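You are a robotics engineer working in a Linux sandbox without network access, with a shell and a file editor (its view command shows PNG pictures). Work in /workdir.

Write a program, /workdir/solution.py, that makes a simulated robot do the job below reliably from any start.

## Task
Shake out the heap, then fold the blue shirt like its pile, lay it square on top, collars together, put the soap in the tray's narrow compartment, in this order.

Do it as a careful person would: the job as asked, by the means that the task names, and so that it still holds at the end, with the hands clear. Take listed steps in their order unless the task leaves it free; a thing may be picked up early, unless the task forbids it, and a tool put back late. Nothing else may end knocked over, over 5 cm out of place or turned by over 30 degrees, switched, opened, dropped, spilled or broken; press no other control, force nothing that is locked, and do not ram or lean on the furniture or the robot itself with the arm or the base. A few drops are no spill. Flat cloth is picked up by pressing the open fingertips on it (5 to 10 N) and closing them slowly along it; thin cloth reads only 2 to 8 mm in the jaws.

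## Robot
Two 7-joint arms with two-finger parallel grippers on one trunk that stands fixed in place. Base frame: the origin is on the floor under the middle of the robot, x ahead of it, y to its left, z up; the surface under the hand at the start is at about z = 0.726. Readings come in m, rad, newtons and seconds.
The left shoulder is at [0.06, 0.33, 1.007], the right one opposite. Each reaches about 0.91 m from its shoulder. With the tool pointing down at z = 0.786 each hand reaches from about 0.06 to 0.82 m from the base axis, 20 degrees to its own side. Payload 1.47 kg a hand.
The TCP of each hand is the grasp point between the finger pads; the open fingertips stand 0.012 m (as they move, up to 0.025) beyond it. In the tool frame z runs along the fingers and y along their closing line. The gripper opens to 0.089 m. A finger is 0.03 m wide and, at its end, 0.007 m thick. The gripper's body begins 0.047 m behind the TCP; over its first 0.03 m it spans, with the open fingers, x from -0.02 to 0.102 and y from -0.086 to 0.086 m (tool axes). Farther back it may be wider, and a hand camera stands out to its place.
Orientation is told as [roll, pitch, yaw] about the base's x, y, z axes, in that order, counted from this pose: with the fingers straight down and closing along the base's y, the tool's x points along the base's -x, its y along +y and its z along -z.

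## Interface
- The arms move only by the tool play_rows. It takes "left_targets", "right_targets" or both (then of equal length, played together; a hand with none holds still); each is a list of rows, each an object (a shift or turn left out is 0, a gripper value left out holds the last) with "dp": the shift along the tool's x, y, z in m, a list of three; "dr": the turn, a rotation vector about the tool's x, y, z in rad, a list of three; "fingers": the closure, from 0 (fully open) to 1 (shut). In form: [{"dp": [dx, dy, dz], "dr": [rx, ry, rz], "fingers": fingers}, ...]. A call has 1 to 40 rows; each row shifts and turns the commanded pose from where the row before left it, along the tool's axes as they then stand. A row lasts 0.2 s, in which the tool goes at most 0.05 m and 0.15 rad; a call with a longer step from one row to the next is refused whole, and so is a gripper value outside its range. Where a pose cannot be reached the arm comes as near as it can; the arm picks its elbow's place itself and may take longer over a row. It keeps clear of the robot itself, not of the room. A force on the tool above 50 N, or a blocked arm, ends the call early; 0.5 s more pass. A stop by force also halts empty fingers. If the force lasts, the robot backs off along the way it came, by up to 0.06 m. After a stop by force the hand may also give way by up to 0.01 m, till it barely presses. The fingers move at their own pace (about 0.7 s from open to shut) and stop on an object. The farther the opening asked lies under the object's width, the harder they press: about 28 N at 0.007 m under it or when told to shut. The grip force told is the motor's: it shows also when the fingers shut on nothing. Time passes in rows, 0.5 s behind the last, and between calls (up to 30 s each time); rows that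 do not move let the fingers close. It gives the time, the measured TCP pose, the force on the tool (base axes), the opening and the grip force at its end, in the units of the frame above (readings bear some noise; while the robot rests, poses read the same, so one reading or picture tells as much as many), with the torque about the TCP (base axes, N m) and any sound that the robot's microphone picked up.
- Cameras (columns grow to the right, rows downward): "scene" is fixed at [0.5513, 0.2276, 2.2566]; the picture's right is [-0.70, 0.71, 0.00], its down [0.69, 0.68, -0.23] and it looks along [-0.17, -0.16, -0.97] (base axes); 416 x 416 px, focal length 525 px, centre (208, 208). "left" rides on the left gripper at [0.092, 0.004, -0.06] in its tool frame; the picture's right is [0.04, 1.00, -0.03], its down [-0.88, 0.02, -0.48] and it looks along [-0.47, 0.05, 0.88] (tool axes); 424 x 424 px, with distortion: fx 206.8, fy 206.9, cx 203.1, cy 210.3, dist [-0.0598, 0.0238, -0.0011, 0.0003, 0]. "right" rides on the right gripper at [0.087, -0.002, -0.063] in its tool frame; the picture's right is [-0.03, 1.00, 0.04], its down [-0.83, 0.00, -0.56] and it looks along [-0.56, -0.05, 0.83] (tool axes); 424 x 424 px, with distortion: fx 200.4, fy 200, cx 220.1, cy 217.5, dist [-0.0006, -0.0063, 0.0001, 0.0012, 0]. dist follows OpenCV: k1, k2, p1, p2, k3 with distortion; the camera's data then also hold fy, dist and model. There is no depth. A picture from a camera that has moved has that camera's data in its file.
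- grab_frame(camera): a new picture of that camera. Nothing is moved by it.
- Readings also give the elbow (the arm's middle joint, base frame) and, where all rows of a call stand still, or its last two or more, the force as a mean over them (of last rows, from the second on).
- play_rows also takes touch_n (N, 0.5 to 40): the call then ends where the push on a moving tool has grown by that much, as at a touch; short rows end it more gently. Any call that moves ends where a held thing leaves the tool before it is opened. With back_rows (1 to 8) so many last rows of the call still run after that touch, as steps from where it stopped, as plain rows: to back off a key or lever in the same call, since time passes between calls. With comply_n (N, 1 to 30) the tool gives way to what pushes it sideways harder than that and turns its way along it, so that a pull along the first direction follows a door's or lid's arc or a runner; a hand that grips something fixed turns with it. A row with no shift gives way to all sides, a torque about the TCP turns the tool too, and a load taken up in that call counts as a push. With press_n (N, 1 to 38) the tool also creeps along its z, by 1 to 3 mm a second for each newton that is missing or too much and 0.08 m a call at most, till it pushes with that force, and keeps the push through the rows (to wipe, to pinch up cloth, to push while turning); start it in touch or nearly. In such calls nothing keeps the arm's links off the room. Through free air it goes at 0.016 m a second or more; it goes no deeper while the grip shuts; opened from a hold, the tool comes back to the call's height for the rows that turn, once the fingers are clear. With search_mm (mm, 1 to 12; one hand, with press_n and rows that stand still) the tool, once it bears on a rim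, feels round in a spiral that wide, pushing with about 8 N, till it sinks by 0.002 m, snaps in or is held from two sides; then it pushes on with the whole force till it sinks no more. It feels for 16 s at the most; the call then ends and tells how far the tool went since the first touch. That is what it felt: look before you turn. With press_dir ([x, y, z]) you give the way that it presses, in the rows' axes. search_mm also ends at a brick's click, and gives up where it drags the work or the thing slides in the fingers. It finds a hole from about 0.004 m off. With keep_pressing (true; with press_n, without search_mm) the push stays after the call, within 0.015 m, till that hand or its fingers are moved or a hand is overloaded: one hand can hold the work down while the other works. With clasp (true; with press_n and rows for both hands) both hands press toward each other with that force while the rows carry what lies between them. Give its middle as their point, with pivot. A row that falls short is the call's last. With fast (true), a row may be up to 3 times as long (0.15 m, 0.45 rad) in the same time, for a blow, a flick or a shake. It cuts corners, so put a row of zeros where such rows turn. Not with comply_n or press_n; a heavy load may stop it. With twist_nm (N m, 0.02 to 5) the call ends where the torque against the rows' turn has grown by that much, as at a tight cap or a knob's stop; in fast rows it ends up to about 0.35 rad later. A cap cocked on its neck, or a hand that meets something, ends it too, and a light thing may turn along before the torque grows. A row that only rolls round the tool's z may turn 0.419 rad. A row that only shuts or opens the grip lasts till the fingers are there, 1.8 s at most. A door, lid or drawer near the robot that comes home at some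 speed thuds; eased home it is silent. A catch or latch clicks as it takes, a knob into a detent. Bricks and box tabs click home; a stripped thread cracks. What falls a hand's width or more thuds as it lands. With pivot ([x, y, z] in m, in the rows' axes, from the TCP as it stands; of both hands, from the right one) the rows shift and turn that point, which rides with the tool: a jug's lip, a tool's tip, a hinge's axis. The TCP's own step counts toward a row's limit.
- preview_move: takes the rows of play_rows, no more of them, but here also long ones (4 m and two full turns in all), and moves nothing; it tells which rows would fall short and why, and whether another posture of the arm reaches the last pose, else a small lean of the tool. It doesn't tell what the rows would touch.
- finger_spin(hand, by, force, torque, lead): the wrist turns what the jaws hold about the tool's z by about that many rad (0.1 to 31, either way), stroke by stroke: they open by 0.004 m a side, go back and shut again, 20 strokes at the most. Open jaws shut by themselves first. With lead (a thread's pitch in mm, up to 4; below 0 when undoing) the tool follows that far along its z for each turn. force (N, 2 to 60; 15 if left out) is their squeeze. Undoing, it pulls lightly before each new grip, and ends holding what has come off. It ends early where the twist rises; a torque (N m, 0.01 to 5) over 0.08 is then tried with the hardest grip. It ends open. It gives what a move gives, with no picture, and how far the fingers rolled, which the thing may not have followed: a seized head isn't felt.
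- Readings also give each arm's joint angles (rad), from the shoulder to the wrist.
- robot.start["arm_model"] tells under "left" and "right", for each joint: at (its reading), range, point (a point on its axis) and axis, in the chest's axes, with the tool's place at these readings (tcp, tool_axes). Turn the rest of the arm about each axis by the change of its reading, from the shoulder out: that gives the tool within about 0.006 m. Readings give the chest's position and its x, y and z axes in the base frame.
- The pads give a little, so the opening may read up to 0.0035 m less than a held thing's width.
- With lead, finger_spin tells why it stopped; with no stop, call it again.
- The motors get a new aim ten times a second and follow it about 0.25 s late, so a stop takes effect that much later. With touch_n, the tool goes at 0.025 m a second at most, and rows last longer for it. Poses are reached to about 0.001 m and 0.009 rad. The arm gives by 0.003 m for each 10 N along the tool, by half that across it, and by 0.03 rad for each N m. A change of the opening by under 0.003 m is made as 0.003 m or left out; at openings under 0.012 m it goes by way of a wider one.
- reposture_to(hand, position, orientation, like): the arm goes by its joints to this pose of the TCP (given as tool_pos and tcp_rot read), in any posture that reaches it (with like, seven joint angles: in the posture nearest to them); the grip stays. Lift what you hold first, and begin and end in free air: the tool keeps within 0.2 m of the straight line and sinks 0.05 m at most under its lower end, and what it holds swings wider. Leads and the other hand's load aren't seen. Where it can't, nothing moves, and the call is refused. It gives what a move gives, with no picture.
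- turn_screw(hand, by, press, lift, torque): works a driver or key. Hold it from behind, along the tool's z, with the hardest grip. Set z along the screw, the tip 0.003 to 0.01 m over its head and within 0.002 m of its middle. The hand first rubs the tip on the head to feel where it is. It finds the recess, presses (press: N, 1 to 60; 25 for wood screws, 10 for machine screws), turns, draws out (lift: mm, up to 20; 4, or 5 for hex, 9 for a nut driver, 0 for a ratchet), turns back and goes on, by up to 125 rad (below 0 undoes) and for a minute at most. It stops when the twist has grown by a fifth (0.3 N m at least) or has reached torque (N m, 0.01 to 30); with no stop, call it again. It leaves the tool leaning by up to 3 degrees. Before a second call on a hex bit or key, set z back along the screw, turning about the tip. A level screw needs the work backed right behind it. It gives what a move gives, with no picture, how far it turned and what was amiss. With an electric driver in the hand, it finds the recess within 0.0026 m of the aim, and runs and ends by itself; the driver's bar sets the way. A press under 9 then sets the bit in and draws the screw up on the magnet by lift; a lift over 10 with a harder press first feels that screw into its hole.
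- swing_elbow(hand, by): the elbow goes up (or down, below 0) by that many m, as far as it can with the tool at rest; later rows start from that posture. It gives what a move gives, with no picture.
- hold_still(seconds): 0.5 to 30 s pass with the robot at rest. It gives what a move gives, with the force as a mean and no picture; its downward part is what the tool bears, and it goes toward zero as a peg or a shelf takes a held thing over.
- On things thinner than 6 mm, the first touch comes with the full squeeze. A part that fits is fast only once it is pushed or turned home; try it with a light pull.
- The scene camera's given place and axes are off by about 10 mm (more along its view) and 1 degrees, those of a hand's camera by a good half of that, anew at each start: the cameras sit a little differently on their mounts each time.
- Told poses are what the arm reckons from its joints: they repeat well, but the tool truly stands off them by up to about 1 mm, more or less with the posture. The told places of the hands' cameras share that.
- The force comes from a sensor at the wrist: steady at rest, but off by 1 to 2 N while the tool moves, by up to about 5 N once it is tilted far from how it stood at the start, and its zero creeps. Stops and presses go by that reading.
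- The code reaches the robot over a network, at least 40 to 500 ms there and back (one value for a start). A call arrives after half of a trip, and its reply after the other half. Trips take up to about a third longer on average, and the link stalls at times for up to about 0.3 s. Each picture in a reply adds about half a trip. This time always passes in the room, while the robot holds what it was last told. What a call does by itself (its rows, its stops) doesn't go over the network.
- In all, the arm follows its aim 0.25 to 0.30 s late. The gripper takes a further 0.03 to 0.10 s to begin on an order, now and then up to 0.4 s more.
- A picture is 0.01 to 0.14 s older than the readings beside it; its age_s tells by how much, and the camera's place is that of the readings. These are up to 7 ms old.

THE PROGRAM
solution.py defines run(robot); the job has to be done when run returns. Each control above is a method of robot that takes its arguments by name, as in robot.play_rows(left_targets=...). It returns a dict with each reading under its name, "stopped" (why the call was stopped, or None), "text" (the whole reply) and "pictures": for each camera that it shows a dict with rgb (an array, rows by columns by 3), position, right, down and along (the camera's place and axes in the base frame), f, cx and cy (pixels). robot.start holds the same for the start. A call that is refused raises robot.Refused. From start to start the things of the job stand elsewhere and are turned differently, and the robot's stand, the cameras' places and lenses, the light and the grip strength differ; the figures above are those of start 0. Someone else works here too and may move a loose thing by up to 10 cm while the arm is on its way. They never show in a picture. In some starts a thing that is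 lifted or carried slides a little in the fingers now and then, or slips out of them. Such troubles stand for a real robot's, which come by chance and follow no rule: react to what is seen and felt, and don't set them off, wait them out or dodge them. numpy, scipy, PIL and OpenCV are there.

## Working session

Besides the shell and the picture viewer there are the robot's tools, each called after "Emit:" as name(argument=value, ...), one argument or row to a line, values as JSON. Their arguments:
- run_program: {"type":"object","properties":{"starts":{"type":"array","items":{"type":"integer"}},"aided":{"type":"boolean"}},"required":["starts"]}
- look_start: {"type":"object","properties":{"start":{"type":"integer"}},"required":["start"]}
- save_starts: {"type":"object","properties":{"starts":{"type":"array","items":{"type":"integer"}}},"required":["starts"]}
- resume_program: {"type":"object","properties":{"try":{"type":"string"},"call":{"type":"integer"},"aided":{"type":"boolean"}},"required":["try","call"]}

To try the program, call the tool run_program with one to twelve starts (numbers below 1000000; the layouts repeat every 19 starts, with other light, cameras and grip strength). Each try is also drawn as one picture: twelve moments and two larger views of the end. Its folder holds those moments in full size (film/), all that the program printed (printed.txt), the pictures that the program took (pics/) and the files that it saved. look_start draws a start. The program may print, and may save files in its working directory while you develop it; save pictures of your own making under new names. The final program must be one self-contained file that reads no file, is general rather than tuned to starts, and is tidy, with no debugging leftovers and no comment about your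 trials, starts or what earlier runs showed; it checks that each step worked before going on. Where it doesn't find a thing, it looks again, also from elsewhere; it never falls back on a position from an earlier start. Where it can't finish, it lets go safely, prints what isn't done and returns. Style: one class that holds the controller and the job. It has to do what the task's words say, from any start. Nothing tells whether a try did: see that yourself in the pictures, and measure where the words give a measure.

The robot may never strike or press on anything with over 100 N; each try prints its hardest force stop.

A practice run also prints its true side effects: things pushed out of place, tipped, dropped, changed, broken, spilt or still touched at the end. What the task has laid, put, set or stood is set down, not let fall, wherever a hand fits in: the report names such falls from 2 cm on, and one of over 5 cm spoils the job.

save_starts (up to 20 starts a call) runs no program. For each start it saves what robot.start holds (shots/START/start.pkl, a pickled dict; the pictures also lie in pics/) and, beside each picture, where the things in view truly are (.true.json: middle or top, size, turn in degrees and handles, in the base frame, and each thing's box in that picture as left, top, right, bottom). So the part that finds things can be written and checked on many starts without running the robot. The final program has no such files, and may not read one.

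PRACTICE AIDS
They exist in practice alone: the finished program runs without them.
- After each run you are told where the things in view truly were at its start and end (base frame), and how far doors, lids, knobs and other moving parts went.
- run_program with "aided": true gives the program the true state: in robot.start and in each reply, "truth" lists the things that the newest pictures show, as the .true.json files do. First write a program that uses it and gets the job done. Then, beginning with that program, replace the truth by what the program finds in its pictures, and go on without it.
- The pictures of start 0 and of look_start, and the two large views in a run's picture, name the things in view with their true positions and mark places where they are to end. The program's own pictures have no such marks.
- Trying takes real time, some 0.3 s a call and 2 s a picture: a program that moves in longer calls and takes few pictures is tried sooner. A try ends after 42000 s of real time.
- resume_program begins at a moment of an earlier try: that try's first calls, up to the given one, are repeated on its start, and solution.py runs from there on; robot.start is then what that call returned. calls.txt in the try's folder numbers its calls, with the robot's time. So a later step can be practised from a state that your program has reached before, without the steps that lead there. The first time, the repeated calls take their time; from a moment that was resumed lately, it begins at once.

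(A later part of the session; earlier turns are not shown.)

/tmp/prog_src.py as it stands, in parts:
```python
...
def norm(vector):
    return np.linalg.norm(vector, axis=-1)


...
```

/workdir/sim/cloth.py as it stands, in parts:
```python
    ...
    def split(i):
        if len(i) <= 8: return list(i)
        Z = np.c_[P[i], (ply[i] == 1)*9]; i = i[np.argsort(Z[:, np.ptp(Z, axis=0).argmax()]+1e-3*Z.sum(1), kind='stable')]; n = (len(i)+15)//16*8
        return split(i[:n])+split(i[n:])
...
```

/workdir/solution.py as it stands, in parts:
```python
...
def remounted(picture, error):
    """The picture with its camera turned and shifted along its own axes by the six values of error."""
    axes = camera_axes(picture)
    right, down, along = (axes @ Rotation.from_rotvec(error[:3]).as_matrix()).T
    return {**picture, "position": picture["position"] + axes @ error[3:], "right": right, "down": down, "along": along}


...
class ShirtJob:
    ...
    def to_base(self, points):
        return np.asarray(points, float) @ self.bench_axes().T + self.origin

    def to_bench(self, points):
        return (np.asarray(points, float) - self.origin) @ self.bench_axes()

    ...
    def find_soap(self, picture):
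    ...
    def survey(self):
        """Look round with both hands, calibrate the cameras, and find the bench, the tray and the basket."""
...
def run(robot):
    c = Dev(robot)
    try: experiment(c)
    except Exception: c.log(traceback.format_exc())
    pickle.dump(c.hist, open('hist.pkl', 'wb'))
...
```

View /workdir/dbg/t.png

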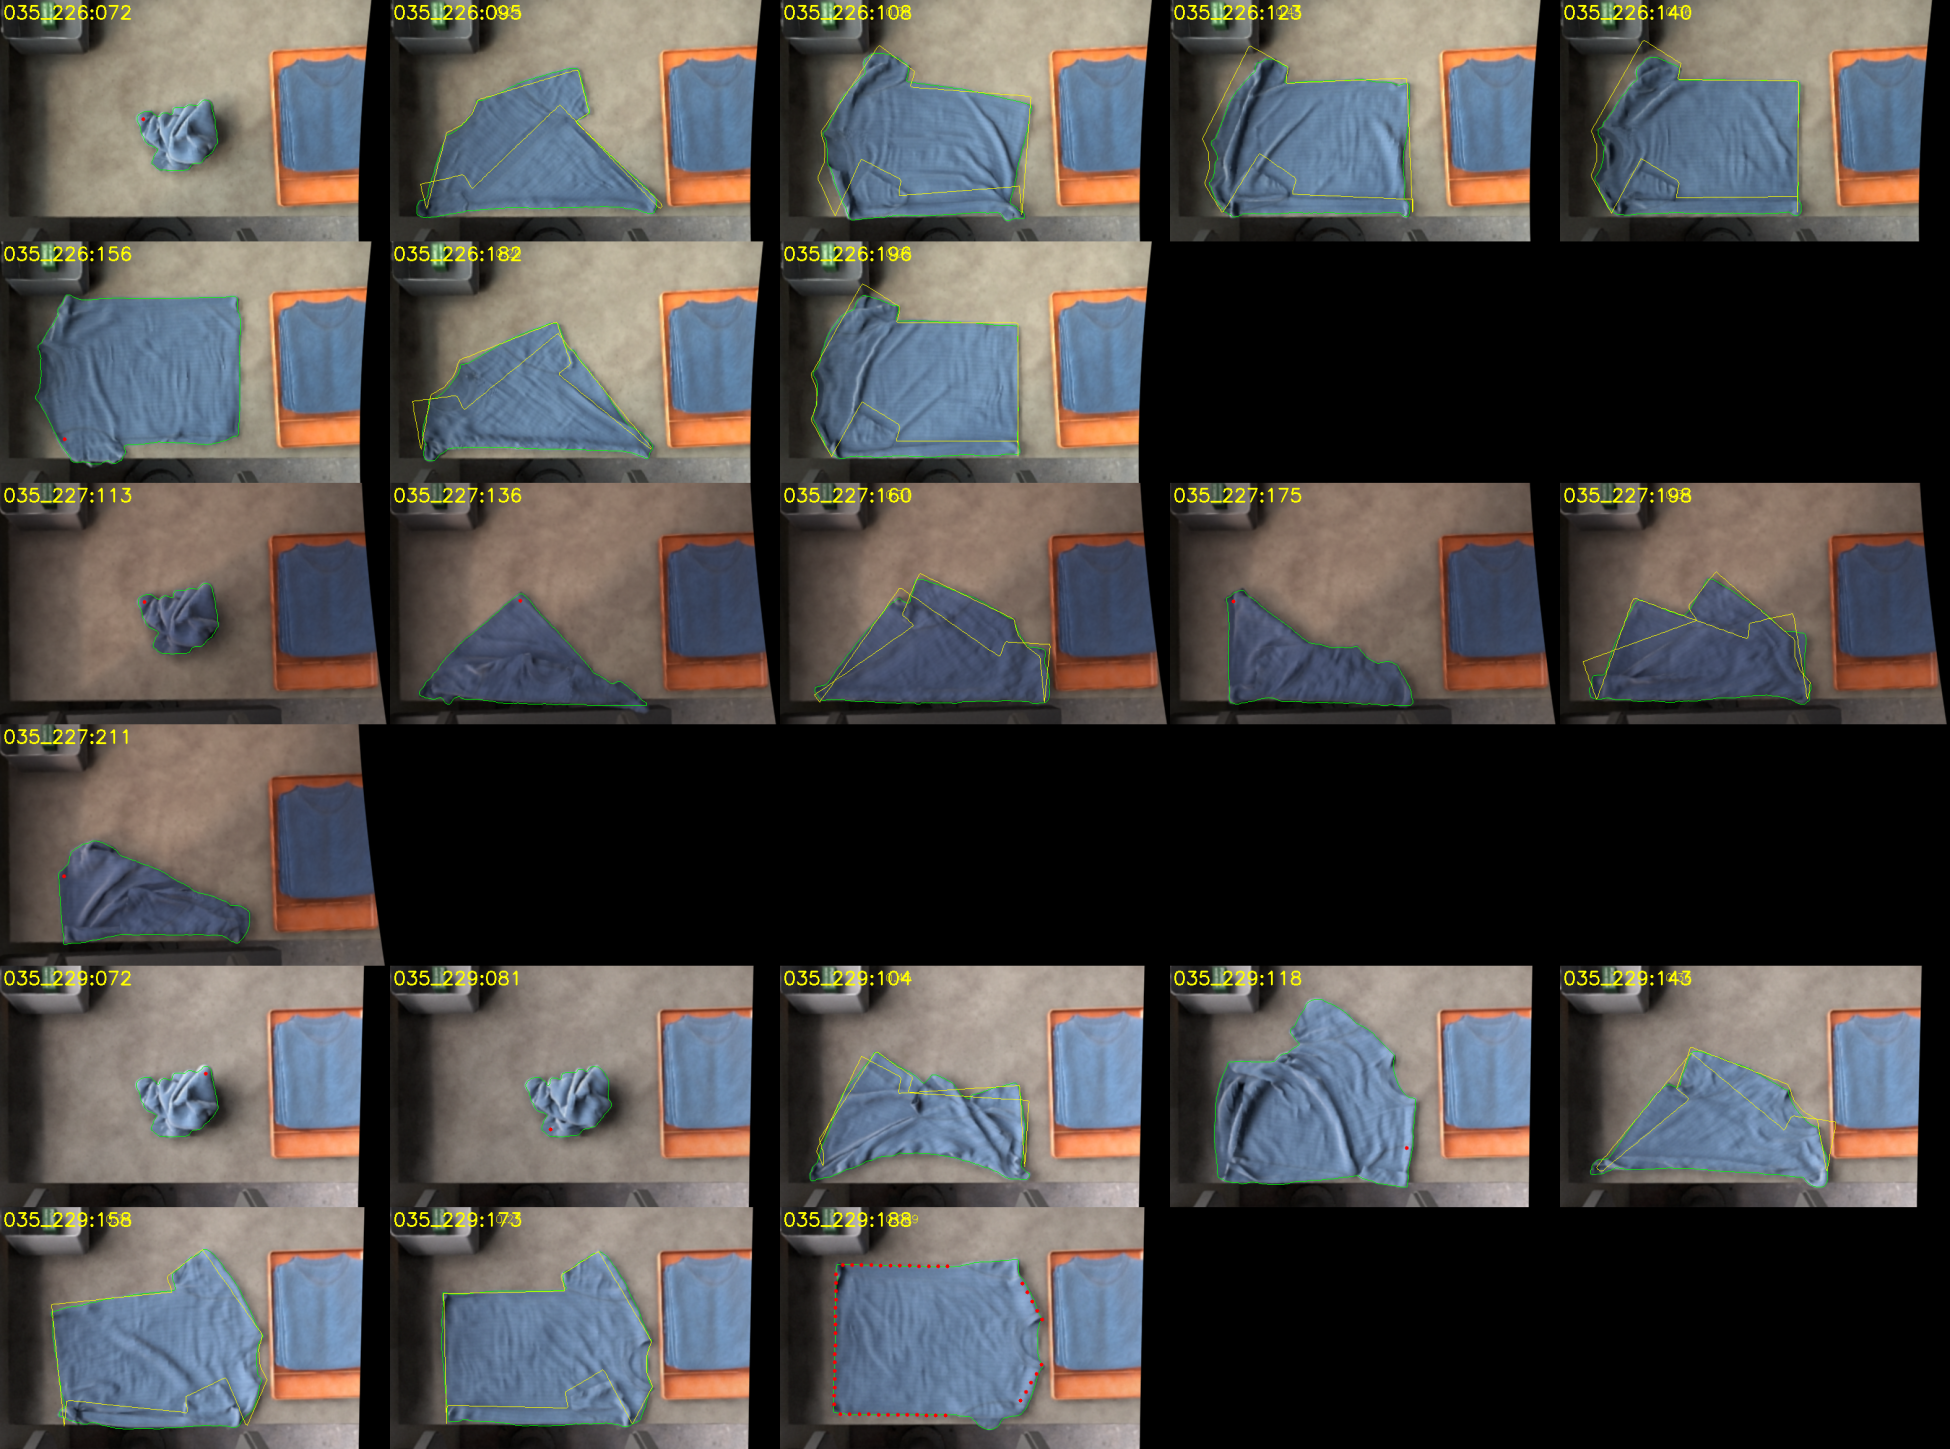

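```bash
cd /workdir; ./lg 035_227 113 223 | cut -c1-200; python3 - <<'E'
import cv2, numpy as np, glob
def en(n):
    a=cv2.imread(f'runs/035_start227/pics/{n}.png').astype(np.float32); a=cv2.resize(a,None,fx=2.2,fy=2.2,interpolation=cv2.INTER_CUBIC)[100:750]
    b=cv2.GaussianBlur(a,(0,0),12); return np.clip(b*1.3+(a-b)*3,0,255).astype(np.uint8)
cv2.imwrite('dbg/t.png',np.vstack([np.hstack([en('193_left'),en('210_left')]),np.hstack([en('235_left'),en('250_left')])]))
E
```

```text
[113] pic left spread_shirt/locate_shirt
[116] hoist/pinch 28s t=192.6 r:[.315 .174 .003] w=45.4 [. -.4 .3]
[117] hoist/pinch 15s t=193.4 r:[.315 .175 .001] w=45.7 [-1.2 -.4 4.]
[118] hoist/pinch 61s t=196.0 r:[.314 .174 .027] w=6.8 [-.1 -.2 -.2]
[119] trail/hoist 58s t=198.3 r:[.239 .221 .82] w=6.8 [1.2 -.4 -1.2]
[120] hoist/shake 42s t=200.4 r:[.239 .221 .82] w=6.8 [.8 . -.8]
[121] untangle/trail 77s t=204.0 r:[.242 -.238 .36] w=6.8 [-.1 -.3 -.4]
[122] pic left untangle/trail
[124] trail/pinch 46s t=208.8 l:[.172 .128 .006] w=44.6 [-.3 1.2 5.7]
[125] trail/pinch 106s t=212.7 l:[.171 .127 .032] w=3.6 [.2 .3 -.1]
[126] untangle/hang 88s t=215.3 l:[.25 .358 .652] w=3.6 [.5 -1. -1.1] r:[.25 -.119 .65] w=6.8 [-.1 -. -1.]
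[127] untangle/hang 49s t=216.9 l:[.251 .421 .65] w=3.6 [.4 -1. -1.] r:[.249 -.12 .649] w=6.8 [-.2 .1 -.3]
[128] untangle/hang 31s t=217.7 l:[.25 .48 .649] w=3.6 [.9 -1.9 -1.6] r:[.249 -.119 .651] w=6.8 [.2 .2 -.4]
[129] untangle/hang 25s t=218.5 l:[.251 .519 .65] w=3.6 [-.2 -3. -1.7] r:[.251 -.139 .649] w=6.8 [-.2 1.5 -.8]
[130] hang/shake 50s t=220.4 l:[.249 .521 .652] w=3.6 [.1 -2.7 -1.6] r:[.249 -.14 .65] w=6.8 [-.3 1.4 .2]
[131] straighten/reposture 32s t=221.8 l:[.249 .519 .652] w=3.6 [-. -2.5 -1.1]
[132] lay_towards/lay 157s t=226.6 l:[.031 .52 .022] w=3.6 [.5 -1.6 .5] r:[.028 -.144 .023] w=6.8 [.3 2.1 .]
[133] lay/release 63s t=230.0 l:[.032 .521 .162] w=88.6 [-.2 .8 -.3] r:[.029 -.144 .163] w=88.9 [-.2 -.1 .1]
[136] pic left spread_shirt/locate_shirt
[139] hoist/pinch 85s t=243.5 l:[.319 .22 .004] w=44.3 [-. .6 .1]
[140] hoist/pinch 18s t=244.3 l:[.32 .219 .001] w=44.6 [-1.2 .8 3.2]
[141] hoist/pinch 89s t=247.7 l:[.32 .22 .03] w=3.2 [-.1 .5 -.4]
[142] trail/hoist 58s t=250.2 l:[.241 .002 .822] w=3.2 [1.3 -1.1 -1.8]
[143] hoist/shake 37s t=252.3 l:[.241 . .82] w=3.2 [.9 -1.2 -2.]
[144] untangle/trail 70s t=255.7 l:[.24 .459 .36] w=3.2 [-.1 -.2 -.4]
[145] pic right untangle/trail
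[147] trail/pinch 38s t=260.8 r:[.177 -.062 .003] w=44.6 [. -.6 1.4]
[148] trail/pinch 15s t=261.6 r:[.178 -.062 .002] w=45.4 [-1.5 -.6 5.8]
[149] trail/pinch 60s t=264.2 r:[.177 -.061 .03] w=6.1 [-. .4 .4]
[150] untangle/hang 55s t=267.0 l:[.249 .363 .649] w=3.2 [.8 -.8 -.5] r:[.249 -.119 .65] w=6.1 [-.2 -. -.9]
[151] untangle/hang 31s t=268.6 l:[.25 .42 .65] w=3.2 [. -1. -.7] r:[.25 -.118 .65] w=6.1 [-.5 .2 -.3]
[152] untangle/hang 18s t=269.5 l:[.249 .482 .65] w=3.2 [.3 -.8 -.3] r:[.25 -.119 .65] w=6.1 [-. .5 -.6]
[153] untangle/hang 18s t=270.5 l:[.25 .52 .65] w=3.2 [-.1 -1.2 -.9] r:[.25 -.14 .65] w=6.1 [-. .6 -.4]
[154] untangle/hang 18s t=271.4 l:[.251 .519 .649] w=3.2 [.4 -3.1 -.8] r:[.25 -.2 .65] w=6.1 [-.3 2.4 -.5]
[155] hang/shake 38s t=273.3 l:[.249 .519 .65] w=3.2 [1. -2.9 -.7] r:[.25 -.199 .65] w=6.1 [-.4 1.7 -.2]
[156] lay_towards/lay 105s t=278.1 l:[.029 .522 .022] w=3.2 [.2 -1.6 .1] r:[.033 -.202 .021] w=6.1 [.5 2.1 .]
[157] lay/release 31s t=280.7 l:[.03 .522 .162] w=88.9 [.1 .7 .3] r:[.034 -.203 .162] w=88.9 [-. .1 -.1]
[160] pic left spread_shirt/locate_shirt
FIT [-.182 .391 5.322] -.008 .31
 best_grips ({'left': ([.302, .254]), 'right': ([.058, -.202])}, (.5202112923564037), (.1362583847133747), (.0))
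[163] spread_shirt/pinch 16s t=291.6 l:[.303 .253 .003] w=45.4 [-1.1 1.2 4.] r:[.059 -.202 .005] w=44.6 [-.4 -.1 3.]
[164] spread_shirt/pinch 16s t=292.4 l:[.303 .253 .002] w=45.4 [-1.3 1.6 6.] r:[.059 -.201 .004] w=45.7 [-1. 1.4 7.]
[165] spread_shirt/pinch 187s t=299.3 l:[.302 .253 .029] w=5.8 [-.6 -.4 -.3] r:[.058 -.201 .032] w=4.7 [.3 .5 -.2]
[166] spread_shirt/hang 48s t=301.5 l:[.252 .381 .669] w=5.0 [.5 -1.6 -2.2] r:[.249 -.118 .671] w=4.7 [. . .1]
[167] spread_shirt/hang 16s t=302.3 l:[.25 .412 .671] w=5.8 [.9 -1.6 -1.3] r:[.25 -.119 .67] w=4.7 [.1 1.1 -.6]
[168] spread_shirt/hang 27s t=303.6 l:[.249 .441 .67] w=4.3 [.2 -4.3 -1.3] r:[.25 -.117 .669] w=4.7 [-.1 3.8 -.3]
[169] spread_shirt/hang 15s t=304.4 l:[.251 .427 .67] w=4.0 [.6 -2.4 -1.] r:[.249 -.12 .67] w=4.7 [-.2 1.8 -.4]
[170] hang/shake 47s t=306.4 l:[.25 .426 .671] w=4.0 [.1 -2.5 -1.1] r:[.25 -.12 .671] w=4.7 [.1 1.9 -.4]
[171] lay_towards/lay 117s t=311.6 l:[.029 .426 .021] w=4.0 [.4 -1.9 .2] r:[.028 -.119 .022] w=4.7 [.2 2.6 .]
[172] lay/release 41s t=314.4 l:[.029 .426 .161] w=88.6 [-.2 .2 .] r:[.029 -.119 .162] w=88.9 [.3 .3 -.3]
[175] pic left spread_shirt/locate_shirt
[178] hoist/pinch 14s t=326.8 l:[.317 .435 .004] w=45.4 [-.3 .2 .8]
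[179] hoist/pinch 17s t=327.5 l:[.318 .435 .002] w=45.4 [-1.2 .6 4.4]
[180] hoist/pinch 82s t=330.7 l:[.318 .435 .029] w=4.3 [-.3 -.1 -.1]
[181] trail/hoist 60s t=333.5 l:[.238 .004 .825] w=4.3 [1. -1.1 -1.8]
[182] hoist/shake 35s t=335.6 l:[.239 .003 .821] w=4.3 [.5 -1.4 -2.3]
[183] untangle/trail 70s t=338.2 l:[.239 .459 .36] w=4.3 [-.1 -.4 -1.1]
[184] pic right untangle/trail
[186] trail/pinch 35s t=343.3 r:[.152 .004 .004] w=45.4 [-.2 -.3 2.6]
[187] trail/pinch 16s t=344.1 r:[.152 .005 .003] w=45.7 [-1. -.4 5.8]
[188] trail/pinch 72s t=347.2 r:[.151 .005 .031] w=4.0 [.3 .2 -.5]
[189] untangle/hang 47s t=349.4 l:[.249 .361 .65] w=4.3 [1. -.8 -1.5] r:[.249 -.119 .65] w=4.0 [.1 .1 -.9]
[190] untangle/hang 13s t=350.2 l:[.25 .422 .65] w=4.3 [.5 -1.8 -.9] r:[.25 -.118 .651] w=4.0 [-.3 .6 -.4]
[191] untangle/hang 25s t=351.8 l:[.25 .48 .65] w=4.3 [.2 -1.2 -1.1] r:[.25 -.119 .65] w=4.0 [-. .5 -.8]
[192] untangle/hang 16s t=352.8 l:[.251 .52 .65] w=4.3 [.2 -1.7 -1.] r:[.25 -.14 .65] w=4.0 [-.3 1.1 -.1]
[193] hang/shake 51s t=355.6 l:[.251 .52 .65] w=4.3 [-.4 -1.3 -.7] r:[.25 -.14 .65] w=4.0 [.3 .5 -.9]
[194] lay_towards/lay 109s t=361.1 l:[.031 .518 .022] w=4.3 [-.4 .3 .4] r:[.029 -.14 .023] w=4.0 [.5 1.1 -.2]
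[195] lay/release 35s t=363.7 l:[.031 .518 .162] w=88.6 [-.7 .4 .3] r:[.029 -.141 .163] w=88.9 [.2 . -.5]
[198] pic left spread_shirt/locate_shirt
FIT [-.103 .485 5.059] -.000 .34
 best_grips ({'left': ([.302, .382]), 'right': ([.122, -.132])}, (.5254904761205413), (.054283623058739475), (.0))
[201] spread_shirt/pinch 13s t=375.8 l:[.302 .382 .001] w=45.4 [. -.1 .8] r:[.123 -.132 .002] w=45.4 [.4 . 1.5]
[202] spread_shirt/pinch 12s t=376.6 l:[.302 .381 .] w=46.1 [-1.9 .3 6.5] r:[.123 -.132 .001] w=45.7 [-1.2 .5 6.1]
[203] spread_shirt/pinch 72s t=379.8 l:[.3 .381 .026] w=4.0 [-.8 -2. -.3] r:[.123 -.132 .029] w=6.1 [.6 1.7 -.5]
[204] spread_shirt/hang 42s t=381.7 l:[.25 .39 .669] w=4.0 [.5 -1.9 -1.] r:[.248 -.121 .67] w=6.1 [.3 .6 -.3]
[205] spread_shirt/hang 14s t=382.5 l:[.251 .416 .67] w=4.0 [.7 -2.9 -1.4] r:[.25 -.118 .67] w=6.1 [-. 1.6 -.3]
[206] hang/shake 38s t=384.6 l:[.25 .416 .673] w=4.0 [.1 -2.4 -1.1] r:[.249 -.118 .671] w=6.1 [-.1 1. -.8]
[207] lay_towards/lay 98s t=389.8 l:[.029 .417 .021] w=4.0 [.5 -1.3 .1] r:[.03 -.117 .022] w=6.1 [.3 1.4 .5]
[208] lay/release 35s t=392.4 l:[.03 .417 .161] w=88.9 [-.3 -.2 -.2] r:[.03 -.117 .161] w=88.6 [-. .2 -.3]
[211] pic left spread_shirt/locate_shirt
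[214] hoist/pinch 8s t=404.7 l:[.211 .434 .003] w=44.6 [-.2 -.4 .4]
[215] hoist/pinch 11s t=405.5 l:[.211 .434 .001] w=45.4 [-1.2 .5 5.5]
[216] hoist/pinch 45s t=407.9 l:[.21 .433 .028] w=3.6 [-.4 -. .]
[217] trail/hoist 49s t=410.8 l:[.237 -.002 .82] w=3.6 [1.1 -1.6 -3.]
[218] hoist/shake 35s t=413.1 l:[.237 -.001 .82] w=3.6 [.8 -1. -2.6]
[219] untangle/trail 41s t=415.8 l:[.24 .461 .361] w=3.6 [-.3 -. -.6]
[220] pic right untangle/trail
[222] trail/pinch 28s t=420.2 r:[.213 .068 .005] w=44.6 [-.4 -.1 4.1]
[223] trail/pinch 62s t=423.5 r:[.212 .067 .033] w=2.9 [.3 .5 .]
```

View /workdir/dbg/t.png

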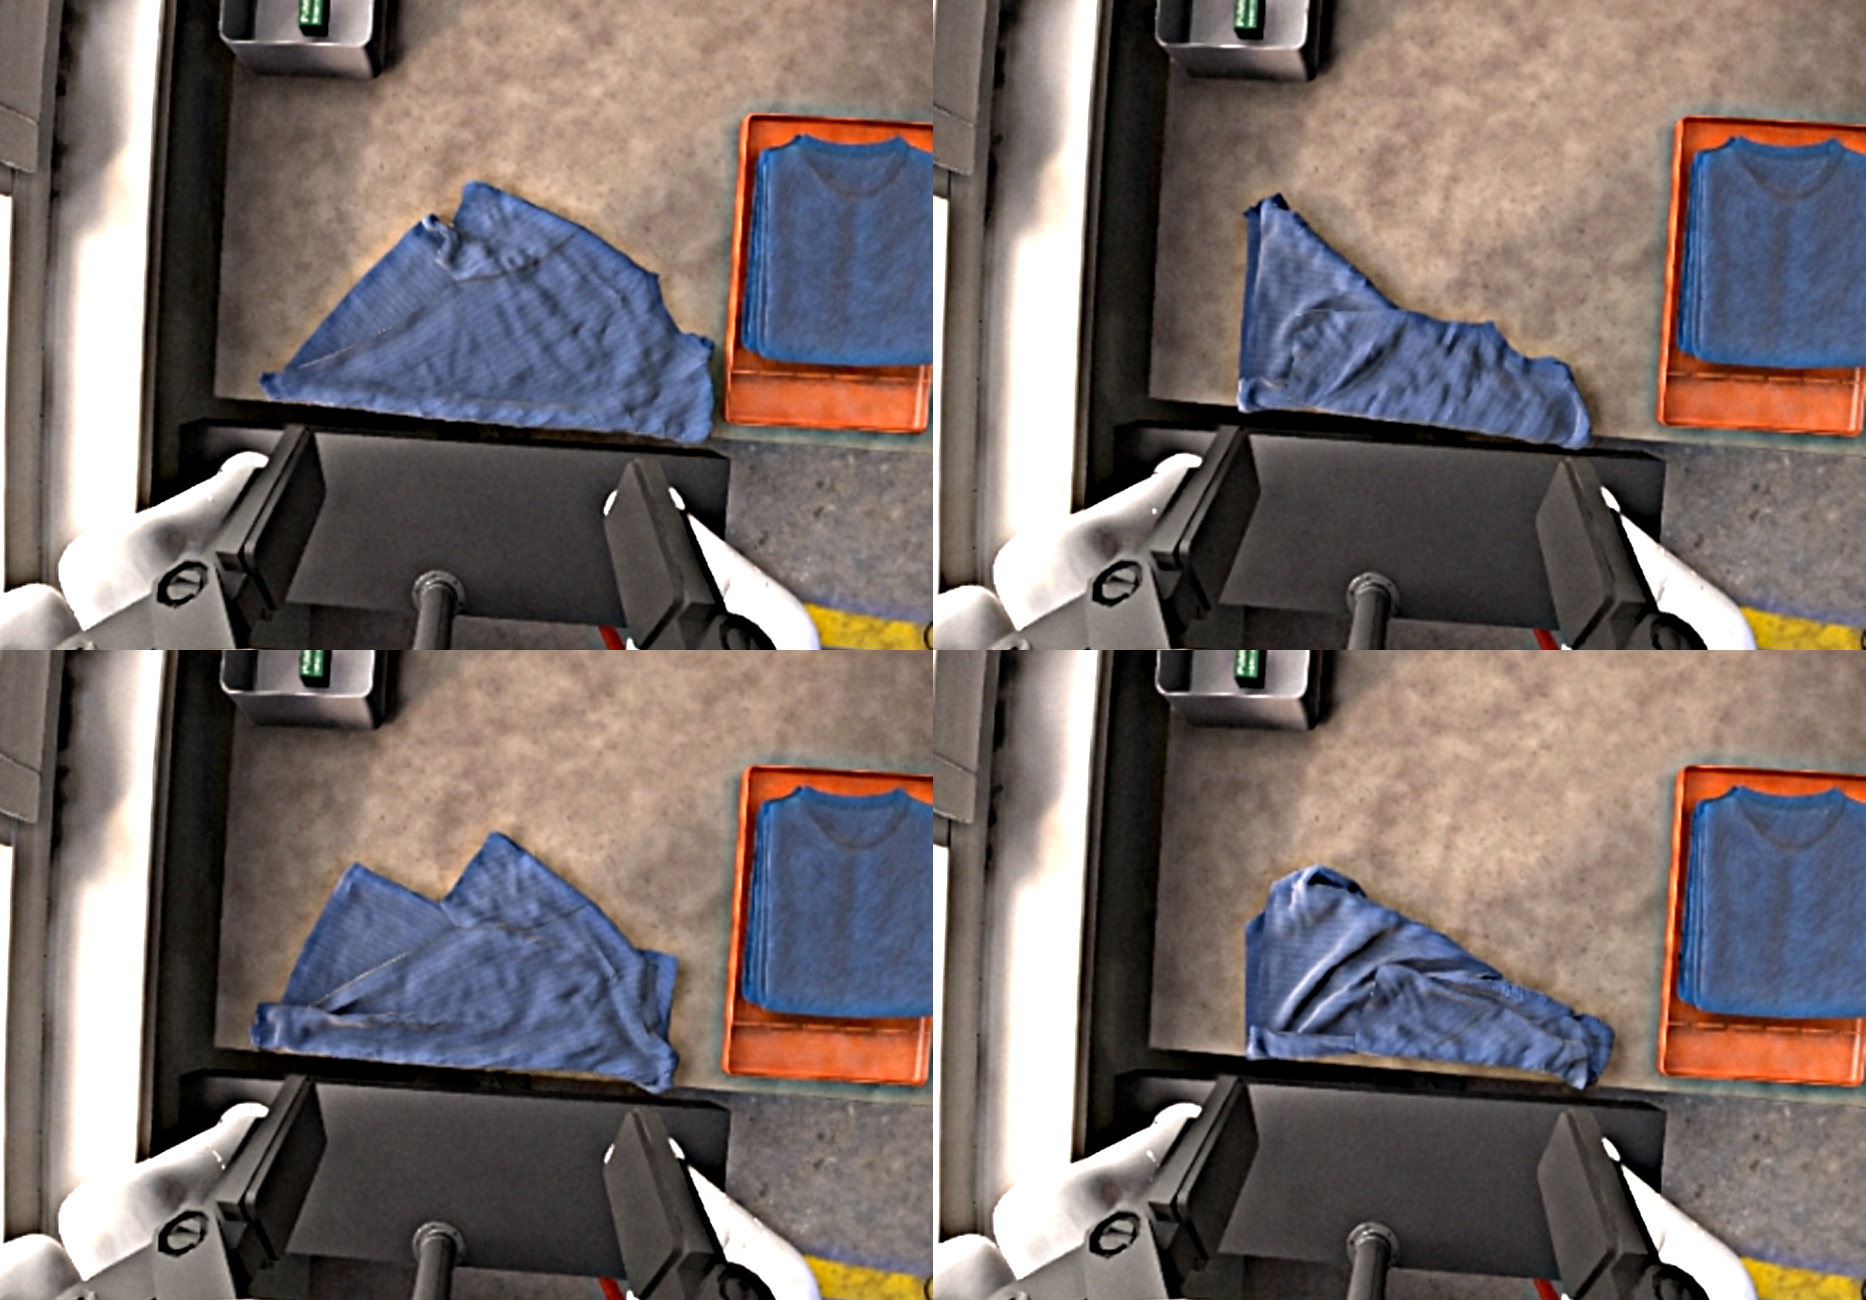

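```bash
cd /workdir; ls dbg sim | tr '\n' ' '; cat runs/035_start227/pics/193_left.json; cat > dbg/rp.py <<'E'
import sys, glob, json, cv2, numpy as np, importlib.util
sys.path.insert(0,'/workdir')
import solution as S
def load(f):
    d=json.load(open(f[:-4]+'.json')); d={k:(np.array(v) if isinstance(v,list) else v) for k,v in d.items()}
    d['rgb']=cv2.imread(f)[...,::-1].copy(); return d
class R(S.ShirtJob):
    def __init__(s, run):
        s.dir='/workdir/runs/'+run.replace('_','_start')+'/pics/'
        s.files=sorted(glob.glob(s.dir+'*.png'))
        class Rb: start={'pictures':{c:load(s.dir+f'000_{c}.png') for c in S.CAMERAS}}
        s.queue=s.files[3:]
        super().__init__(Rb); s.survey()
    def reposture(s,*a): pass
    def travel(s,*a): pass
    def pic(s,f):
        f=f if '/' in f else s.dir+f+'.png'; c=f[:-4].split('_')[-1]
        return {**S.remounted(load(f), s.mount[c]), 'camera':c}
    def picture(s,c):
        f=s.queue.pop(0); assert c in f.split('/')[-1],(f,c); return s.pic(f)
E
cd dbg; python3 - <<'E'
from rp import *
c=R('035_227'); print(c.origin,c.turn,c.mount,{h:c.to_bench(c.shoulder[h]) for h in S.HANDS}, c.tray)
s=c.find_soap(c.pic('050_left')); print(c.to_base([*s.centre,0]))
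E
```

```text
dbg: all_left.png all_right.png all_scene.png bx.py cal.pkl cp.py ed.py face.py face2.py face3.py face4.py faces.pkl fp.py h.py hp.py meas.py mem.py mix.py ol.py pk.py prog.py seq.py sheet.py so.py stages.py survey.py t.png t1.png t2.png t4.py tab.py tb.py tcal.py tfind.py tfind2.py tip.py tv.py tw.py util.py vs.py w.py zoom.py  sim: cloth.py data g0.log g1.log gen.py jit.py lab.py layouts.pkl layouts2.pkl r1.py sh.py standin.py t1.py t2.py t3.py t4.py t5.py t6.py tfit.py tj.py v1.py {"position": [0.3235, -0.0313, 1.4114], "right": [0.0472, -0.9972, -0.0578], "down": [-0.998, -0.0495, 0.0392], "along": [-0.042, 0.0558, -0.9976], "f": 188.7, "cx": 207.1, "cy": 210.1, "fy": 188.0, "dist": [-0.0143, -0.004, 0.0013, 0.0007, 0], "model": "radial", "age_s": 0.048}[ 0.198 -0.201  0.73 ] -0.02939816339744747 {'left': array([-0.004,  0.015, -0.007,  0.003, -0.002, -0.013]), 'right': array([ 0.   , -0.001,  0.006, -0.002, -0.007, -0.005]), 'scene': array([ 0.008,  0.014, -0.01 , -0.005, -0.008, -0.021])} {'left': array([-0.154,  0.527,  0.277]), 'right': array([-0.135, -0.133,  0.277])} Box(centre=array([ 0.283, -0.398]), angle=np.float64(0.03420367320510487), size=array([0.497, 0.323]))
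[0.303 0.273 0.73 ]
```

Emit:
save_starts(
  starts=[227],
)

```text
shots/227: start.pkl, pics/000_scene.true.json, pics/000_right.true.json, pics/000_left.true.json
```

```bash
cd /workdir; python3 - <<'E'
import json
for c in ('scene','left','right'):
    d=json.load(open(f'shots/227/pics/000_{c}.true.json'))
    for t in (d if isinstance(d,list) else d.get('things',d)): print(c, {k:v for k,v in t.items() if k in('name','centre','size','turn','top','box','yaw')})
E
cd dbg; python3 - <<'E'
from rp import *
c=R('035_227')
print('tray',c.to_base([*c.tray.centre,0]), 'basket', c.to_base([*c.basket.centre,0]))
for f in ['000_left','000_scene','006_left','011_left','016_left','020_left','022_scene','030_left','032_left','043_left','046_left','048_left','050_left']:
    p=c.pic(f); s=c.find_soap(p); print(f, c.to_bench(p['position']), s and (c.to_base([*s.centre,0]), s.size))
E
```

```text
scene {'name': 'blue shirt', 'centre': [0.457, -0.157, 0.773], 'box': [195, 138, 273, 214]}
scene {'name': 'soap', 'centre': [0.298, 0.275, 0.742], 'size': [0.07, 0.042, 0.027], 'yaw': -123.0, 'box': [118, 93, 133, 115]}
scene {'name': "tray's narrow compartment", 'top': [0.266, -0.607, 0.733], 'size': [0.313, 0.079], 'yaw': -90.0}
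scene {'name': 'folded blue shirt', 'centre': [0.507, -0.61, 0.762], 'size': [0.286, 0.372, 0.02], 'yaw': -88.0, 'box': [263, 233, 399, 371]}
scene {'name': 'folded blue shirt', 'centre': [0.523, -0.603, 0.742], 'size': [0.286, 0.372, 0.02], 'yaw': -91.0, 'box': [260, 232, 363, 364]}
scene {'name': 'orange van tray', 'centre': [0.469, -0.606, 0.738], 'size': [0.323, 0.494, 0.018], 'yaw': -90.0, 'box': [224, 217, 415, 397]}
left {'name': 'blue shirt', 'centre': [0.457, -0.157, 0.773], 'box': [97, 111, 224, 217]}
left {'name': 'soap', 'centre': [0.298, 0.275, 0.742], 'size': [0.07, 0.042, 0.027], 'yaw': -123.0, 'box': [377, 70, 433, 123]}
left {'name': "tray's narrow compartment", 'top': [0.266, -0.607, 0.733], 'size': [0.313, 0.079], 'yaw': -90.0}
left {'name': 'folded blue shirt', 'centre': [0.507, -0.61, 0.762], 'size': [0.286, 0.372, 0.02], 'yaw': -88.0, 'box': [-21, 92, 59, 230]}
left {'name': 'folded blue shirt', 'centre': [0.523, -0.603, 0.742], 'size': [0.286, 0.372, 0.02], 'yaw': -91.0, 'box': [-14, 95, 65, 227]}
left {'name': 'orange van tray', 'centre': [0.469, -0.606, 0.738], 'size': [0.323, 0.494, 0.018], 'yaw': -90.0, 'box': [-21, 21, 84, 238]}
right {'name': 'blue shirt', 'centre': [0.457, -0.157, 0.773], 'box': [315, 115, 440, 238]}
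right {'name': 'soap', 'centre': [0.298, 0.275, 0.742], 'size': [0.07, 0.042, 0.027], 'yaw': -123.0}
right {'name': "tray's narrow compartment", 'top': [0.266, -0.607, 0.733], 'size': [0.313, 0.079], 'yaw': -90.0}
right {'name': 'folded blue shirt', 'centre': [0.507, -0.61, 0.762], 'size': [0.286, 0.372, 0.02], 'yaw': -88.0, 'box': [25, 118, 221, 294]}
right {'name': 'folded blue shirt', 'centre': [0.523, -0.603, 0.742], 'size': [0.286, 0.372, 0.02], 'yaw': -91.0, 'box': [202, 125, 221, 258]}
right {'name': 'orange van tray', 'centre': [0.469, -0.606, 0.738], 'size': [0.323, 0.494, 0.018], 'yaw': -90.0, 'box': [-4, 33, 232, 303]}
tray [ 0.47  -0.608  0.73 ] basket [0.595 0.242 0.73 ]
000_left [0.086 0.174 0.405] (array([0.297, 0.267, 0.73 ]), array([0.08 , 0.048]))
000_scene [-0.012 -0.19   1.24 ] (array([0.296, 0.269, 0.73 ]), array([0.077, 0.044]))
006_left [0.084 0.165 0.692] (array([0.297, 0.27 , 0.73 ]), array([0.077, 0.047]))
011_left [0.237 0.098 0.491] (array([0.301, 0.267, 0.73 ]), array([0.078, 0.054]))
016_left [0.237 0.332 0.512] (array([0.301, 0.272, 0.73 ]), array([0.071, 0.05 ]))
020_left [0.224 0.459 0.631] (array([0.3  , 0.274, 0.73 ]), array([0.071, 0.047]))
022_scene [-0.012 -0.19   1.24 ] (array([0.296, 0.267, 0.73 ]), array([0.075, 0.043]))
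030_left [0.285 0.356 0.565] (array([0.301, 0.273, 0.73 ]), array([0.071, 0.05 ]))
032_left [0.279 0.445 0.565] (array([0.301, 0.274, 0.73 ]), array([0.071, 0.049]))
043_left [0.322 0.364 0.566] (array([0.302, 0.272, 0.73 ]), array([0.071, 0.051]))
046_left [0.319 0.456 0.565] (array([0.303, 0.274, 0.73 ]), array([0.072, 0.05 ]))
048_left [0.21  0.385 0.311] (array([0.302, 0.272, 0.73 ]), array([0.071, 0.051]))
050_left [0.23  0.448 0.311] (array([0.303, 0.273, 0.73 ]), array([0.071, 0.05 ]))
```

```bash
cd /workdir; ls shots | wc -l; python3 - <<'E'
import json,glob,numpy as np
rows=[]
for d in sorted(glob.glob('shots/*'),key=lambda s:int(s.split('/')[1])):
    T={}
    for f in glob.glob(d+'/pics/*.true.json'):
        x=json.load(open(f))
        for t in (x if isinstance(x,list) else x.get('things',x)): T[t['name']]=t
    if "tray's narrow compartment" not in T or 'soap' not in T: continue
    c=np.array(T["tray's narrow compartment"]['top'][:2]); s=np.array(T['soap']['centre'][:2])
    n=int(d.split('/')[1]); rows.append((n%19,n,*c,np.linalg.norm(c+[0,-.03]-[.06,-.33]),np.linalg.norm(c+[0,-.09]-[.06,-.33]),*s,np.linalg.norm(s-[.06,.33]),T['soap']['yaw']))
np.set_printoptions(precision=3,suppress=True,linewidth=200,threshold=9999)
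r=np.array(sorted(rows)); print(len(r)); print(r[np.argsort(r[:,4])][:12]); print(r[np.argsort(r[:,8])][:8]); print(r.min(0),r.max(0))
E
```

```text
21
21
[[   6.       6.       0.33    -0.384    0.283    0.306    0.441    0.458    0.402   74.   ]
 [  11.      11.       0.282   -0.492    0.294    0.336    0.353    0.402    0.302   99.   ]
 [   8.       8.       0.343   -0.49     0.341    0.378    0.417    0.375    0.36    38.   ]
 [  12.      12.       0.382   -0.425    0.345    0.371    0.461    0.34     0.401   52.   ]
 [   5.       5.       0.255   -0.593    0.352    0.403    0.338    0.272    0.284   71.   ]
 [  15.      15.       0.341   -0.521    0.357    0.397    0.388    0.294    0.33  -168.   ]
 [   9.       9.       0.334   -0.543    0.366    0.409    0.439    0.245    0.388  100.   ]
 [  18.      18.       0.266   -0.607    0.37     0.421    0.298    0.275    0.244 -123.   ]
 [  18.     227.       0.266   -0.607    0.37     0.421    0.298    0.275    0.244 -123.   ]
 [   3.       3.       0.394   -0.463    0.372    0.402    0.395    0.294    0.337   25.   ]
 [   7.       7.       0.369   -0.515    0.376    0.414    0.458    0.304    0.399  -36.   ]
 [   0.       0.       0.403   -0.457    0.377    0.406    0.46     0.447    0.417 -130.   ]]
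[[  18.     227.       0.266   -0.607    0.37     0.421    0.298    0.275    0.244 -123.   ]
 [  18.      18.       0.266   -0.607    0.37     0.421    0.298    0.275    0.244 -123.   ]
 [   5.       5.       0.255   -0.593    0.352    0.403    0.338    0.272    0.284   71.   ]
 [  14.      14.       0.33    -0.64     0.434    0.483    0.339    0.229    0.297 -178.   ]
 [   2.       2.       0.394   -0.504    0.391    0.426    0.358    0.327    0.298  -27.   ]
 [  11.      11.       0.282   -0.492    0.294    0.336    0.353    0.402    0.302   99.   ]
 [  13.      13.       0.466   -0.513    0.458    0.489    0.373    0.371    0.316  -24.   ]
 [  16.      16.       0.341   -0.603    0.413    0.459    0.359    0.197    0.327  148.   ]]
[   0.       0.       0.255   -0.64     0.283    0.306    0.298    0.197    0.244 -178.   ] [ 18.    227.      0.502  -0.384   0.477   0.502   0.461   0.458   0.417 148.   ]
```

```bash
cd /workdir; ./lg 035_220 232 262 | cut -c1-200; cat dbg/seq.py; cat dbg/mem.py | head -30
```

```text
[235] pic right locate_tray/look_at
 find_tray Box(centre=([.286, -.397]), angle=(.13800918301276233), size=([.492, .322]))
 find_pile Box(centre=([.332, -.397]), angle=(.15061101961531476), size=([.373, .303]))
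[237] pic right locate_soap/look_at
 find_soap Box(centre=([.263, .007]), angle=(-.0023981633974475836), size=([.078, .05]))
[239] pic right locate_soap/look_at
 find_soap Box(centre=([.263, .006]), angle=(-.0023981633974475836), size=([.078, .052]))
[241] soap_to_tray/carry_soap 4s t=444.4 r:[.263 .006 .039] w=71.6 [.2 .1 .]
[242] soap_to_tray/carry_soap 2s t=446.4 r:[.263 .006 .01] w=71.6 [.1 .4 .1]
[243] soap_to_tray/carry_soap 2s t=448.1 r:[.263 .006 .011] w=47.7 [.8 .4 2.]
[244] soap_to_tray/carry_soap 9s t=454.9 r:[.089 -.456 .029] w=47.7 [.1 . -.8]
[245] soap_to_tray/carry_soap 2s t=456.3 row 1 (right hand): TOUCH r:[.091 -.454 .016] w=47.7 [-.4 -.3 -1.3]
[246] soap_to_tray/carry_soap 1s t=457.3 r:[.091 -.454 .016] w=59.7 [-.4 -.3 .1]
[247] soap_to_tray/carry_soap 2s t=459.7 r:[.09 -.454 .156] w=88.7 [-.4 -.1 .]
[249] pic right locate_soap/look_at
 find_soap Box(centre=([.091, -.456]), angle=(1.694398163397449), size=([.074, .043]))
[252] pic left put_basket/look_at
[254] pic left put_basket/look_at
 find_basket (Box(centre=([.444, .463]), angle=(6.661338147750939e-16), size=([.324, .24])), (.07800000000000001))
[256] put_basket/move_basket 1s t=471.5 l:[.356 .343 .086] w=49.6 [-.1 -.3 .]
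[257] put_basket/move_basket 2s t=473.5 l:[.356 .344 .05] w=49.6 [-.5 -. .]
[258] put_basket/move_basket 2s t=474.9 l:[.357 .344 .05] w=3.2 [-.8 .4 -.2]
[259] put_basket/move_basket 2s t=476.3 l:[.244 .37 .051] w=3.2 [.2 . -1.2]
[260] put_basket/move_basket 1s t=477.5 l:[.244 .37 .052] w=40.1 [-.4 -.1 -.1]
[261] put_basket/move_basket 2s t=479.6 l:[.214 .37 .152] w=88.7 [-.6 -.2 -.4]
import sys,re,glob
for pat in sys.argv[1:]:
  for d in sorted(glob.glob(f'/workdir/runs/{pat}*/log.txt')):
    out=[]; 
    for l in open(d):
        if 'spread_shirt/locate_shirt' in l and ']' in l and l.count('[')>2: out.append('| o%s'%l.split()[-1])
        elif 'spread_shirt/locate_shirt' in l: out.append('|')
        elif l.startswith('FIT'): out.append('m'+l.split()[-1])
        elif 'best_grips' in l: out.append('d'+(re.findall(r'\(([\d.]+)\)',l) or ['--'])[-1][:4])
        elif l.startswith('NECK'): out.append('N'+l.split()[1])
        elif l.startswith('OUTLINE'): out.append('AWAY')
        elif l.startswith('LET GO'): out.append('!'+l.split('GO')[1].strip()[:28].replace(' ','_'))
    print(d.split('/')[-2].replace('start',''),*out)
import pickle,sys,base64
# usage: mem.py run:n ...  -> python text that restores by robot time
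out={}
for a in sys.argv[1:]:
    r,n=a.split(':'); H=pickle.load(open('/workdir/runs/'+r.replace('_','_start')+'/hist.pkl','rb')); e=H[int(n)-1]; m=H[int(n)][3] if len(H)>int(n) else e[3]
    t=[x[2]['t'] for x in H[:int(n)] if 't' in x[2]][-1]; out[t]=m
print('import base64\nMEM=pickle.loads(base64.b64decode(%r))\ndef resume(c):\n    c.call("hold_still", seconds=0.5); c.restore(MEM[min(MEM,key=lambda t:abs(t-c.state["t"]))])'%base64.b64encode(pickle.dumps(out)).decode())
```

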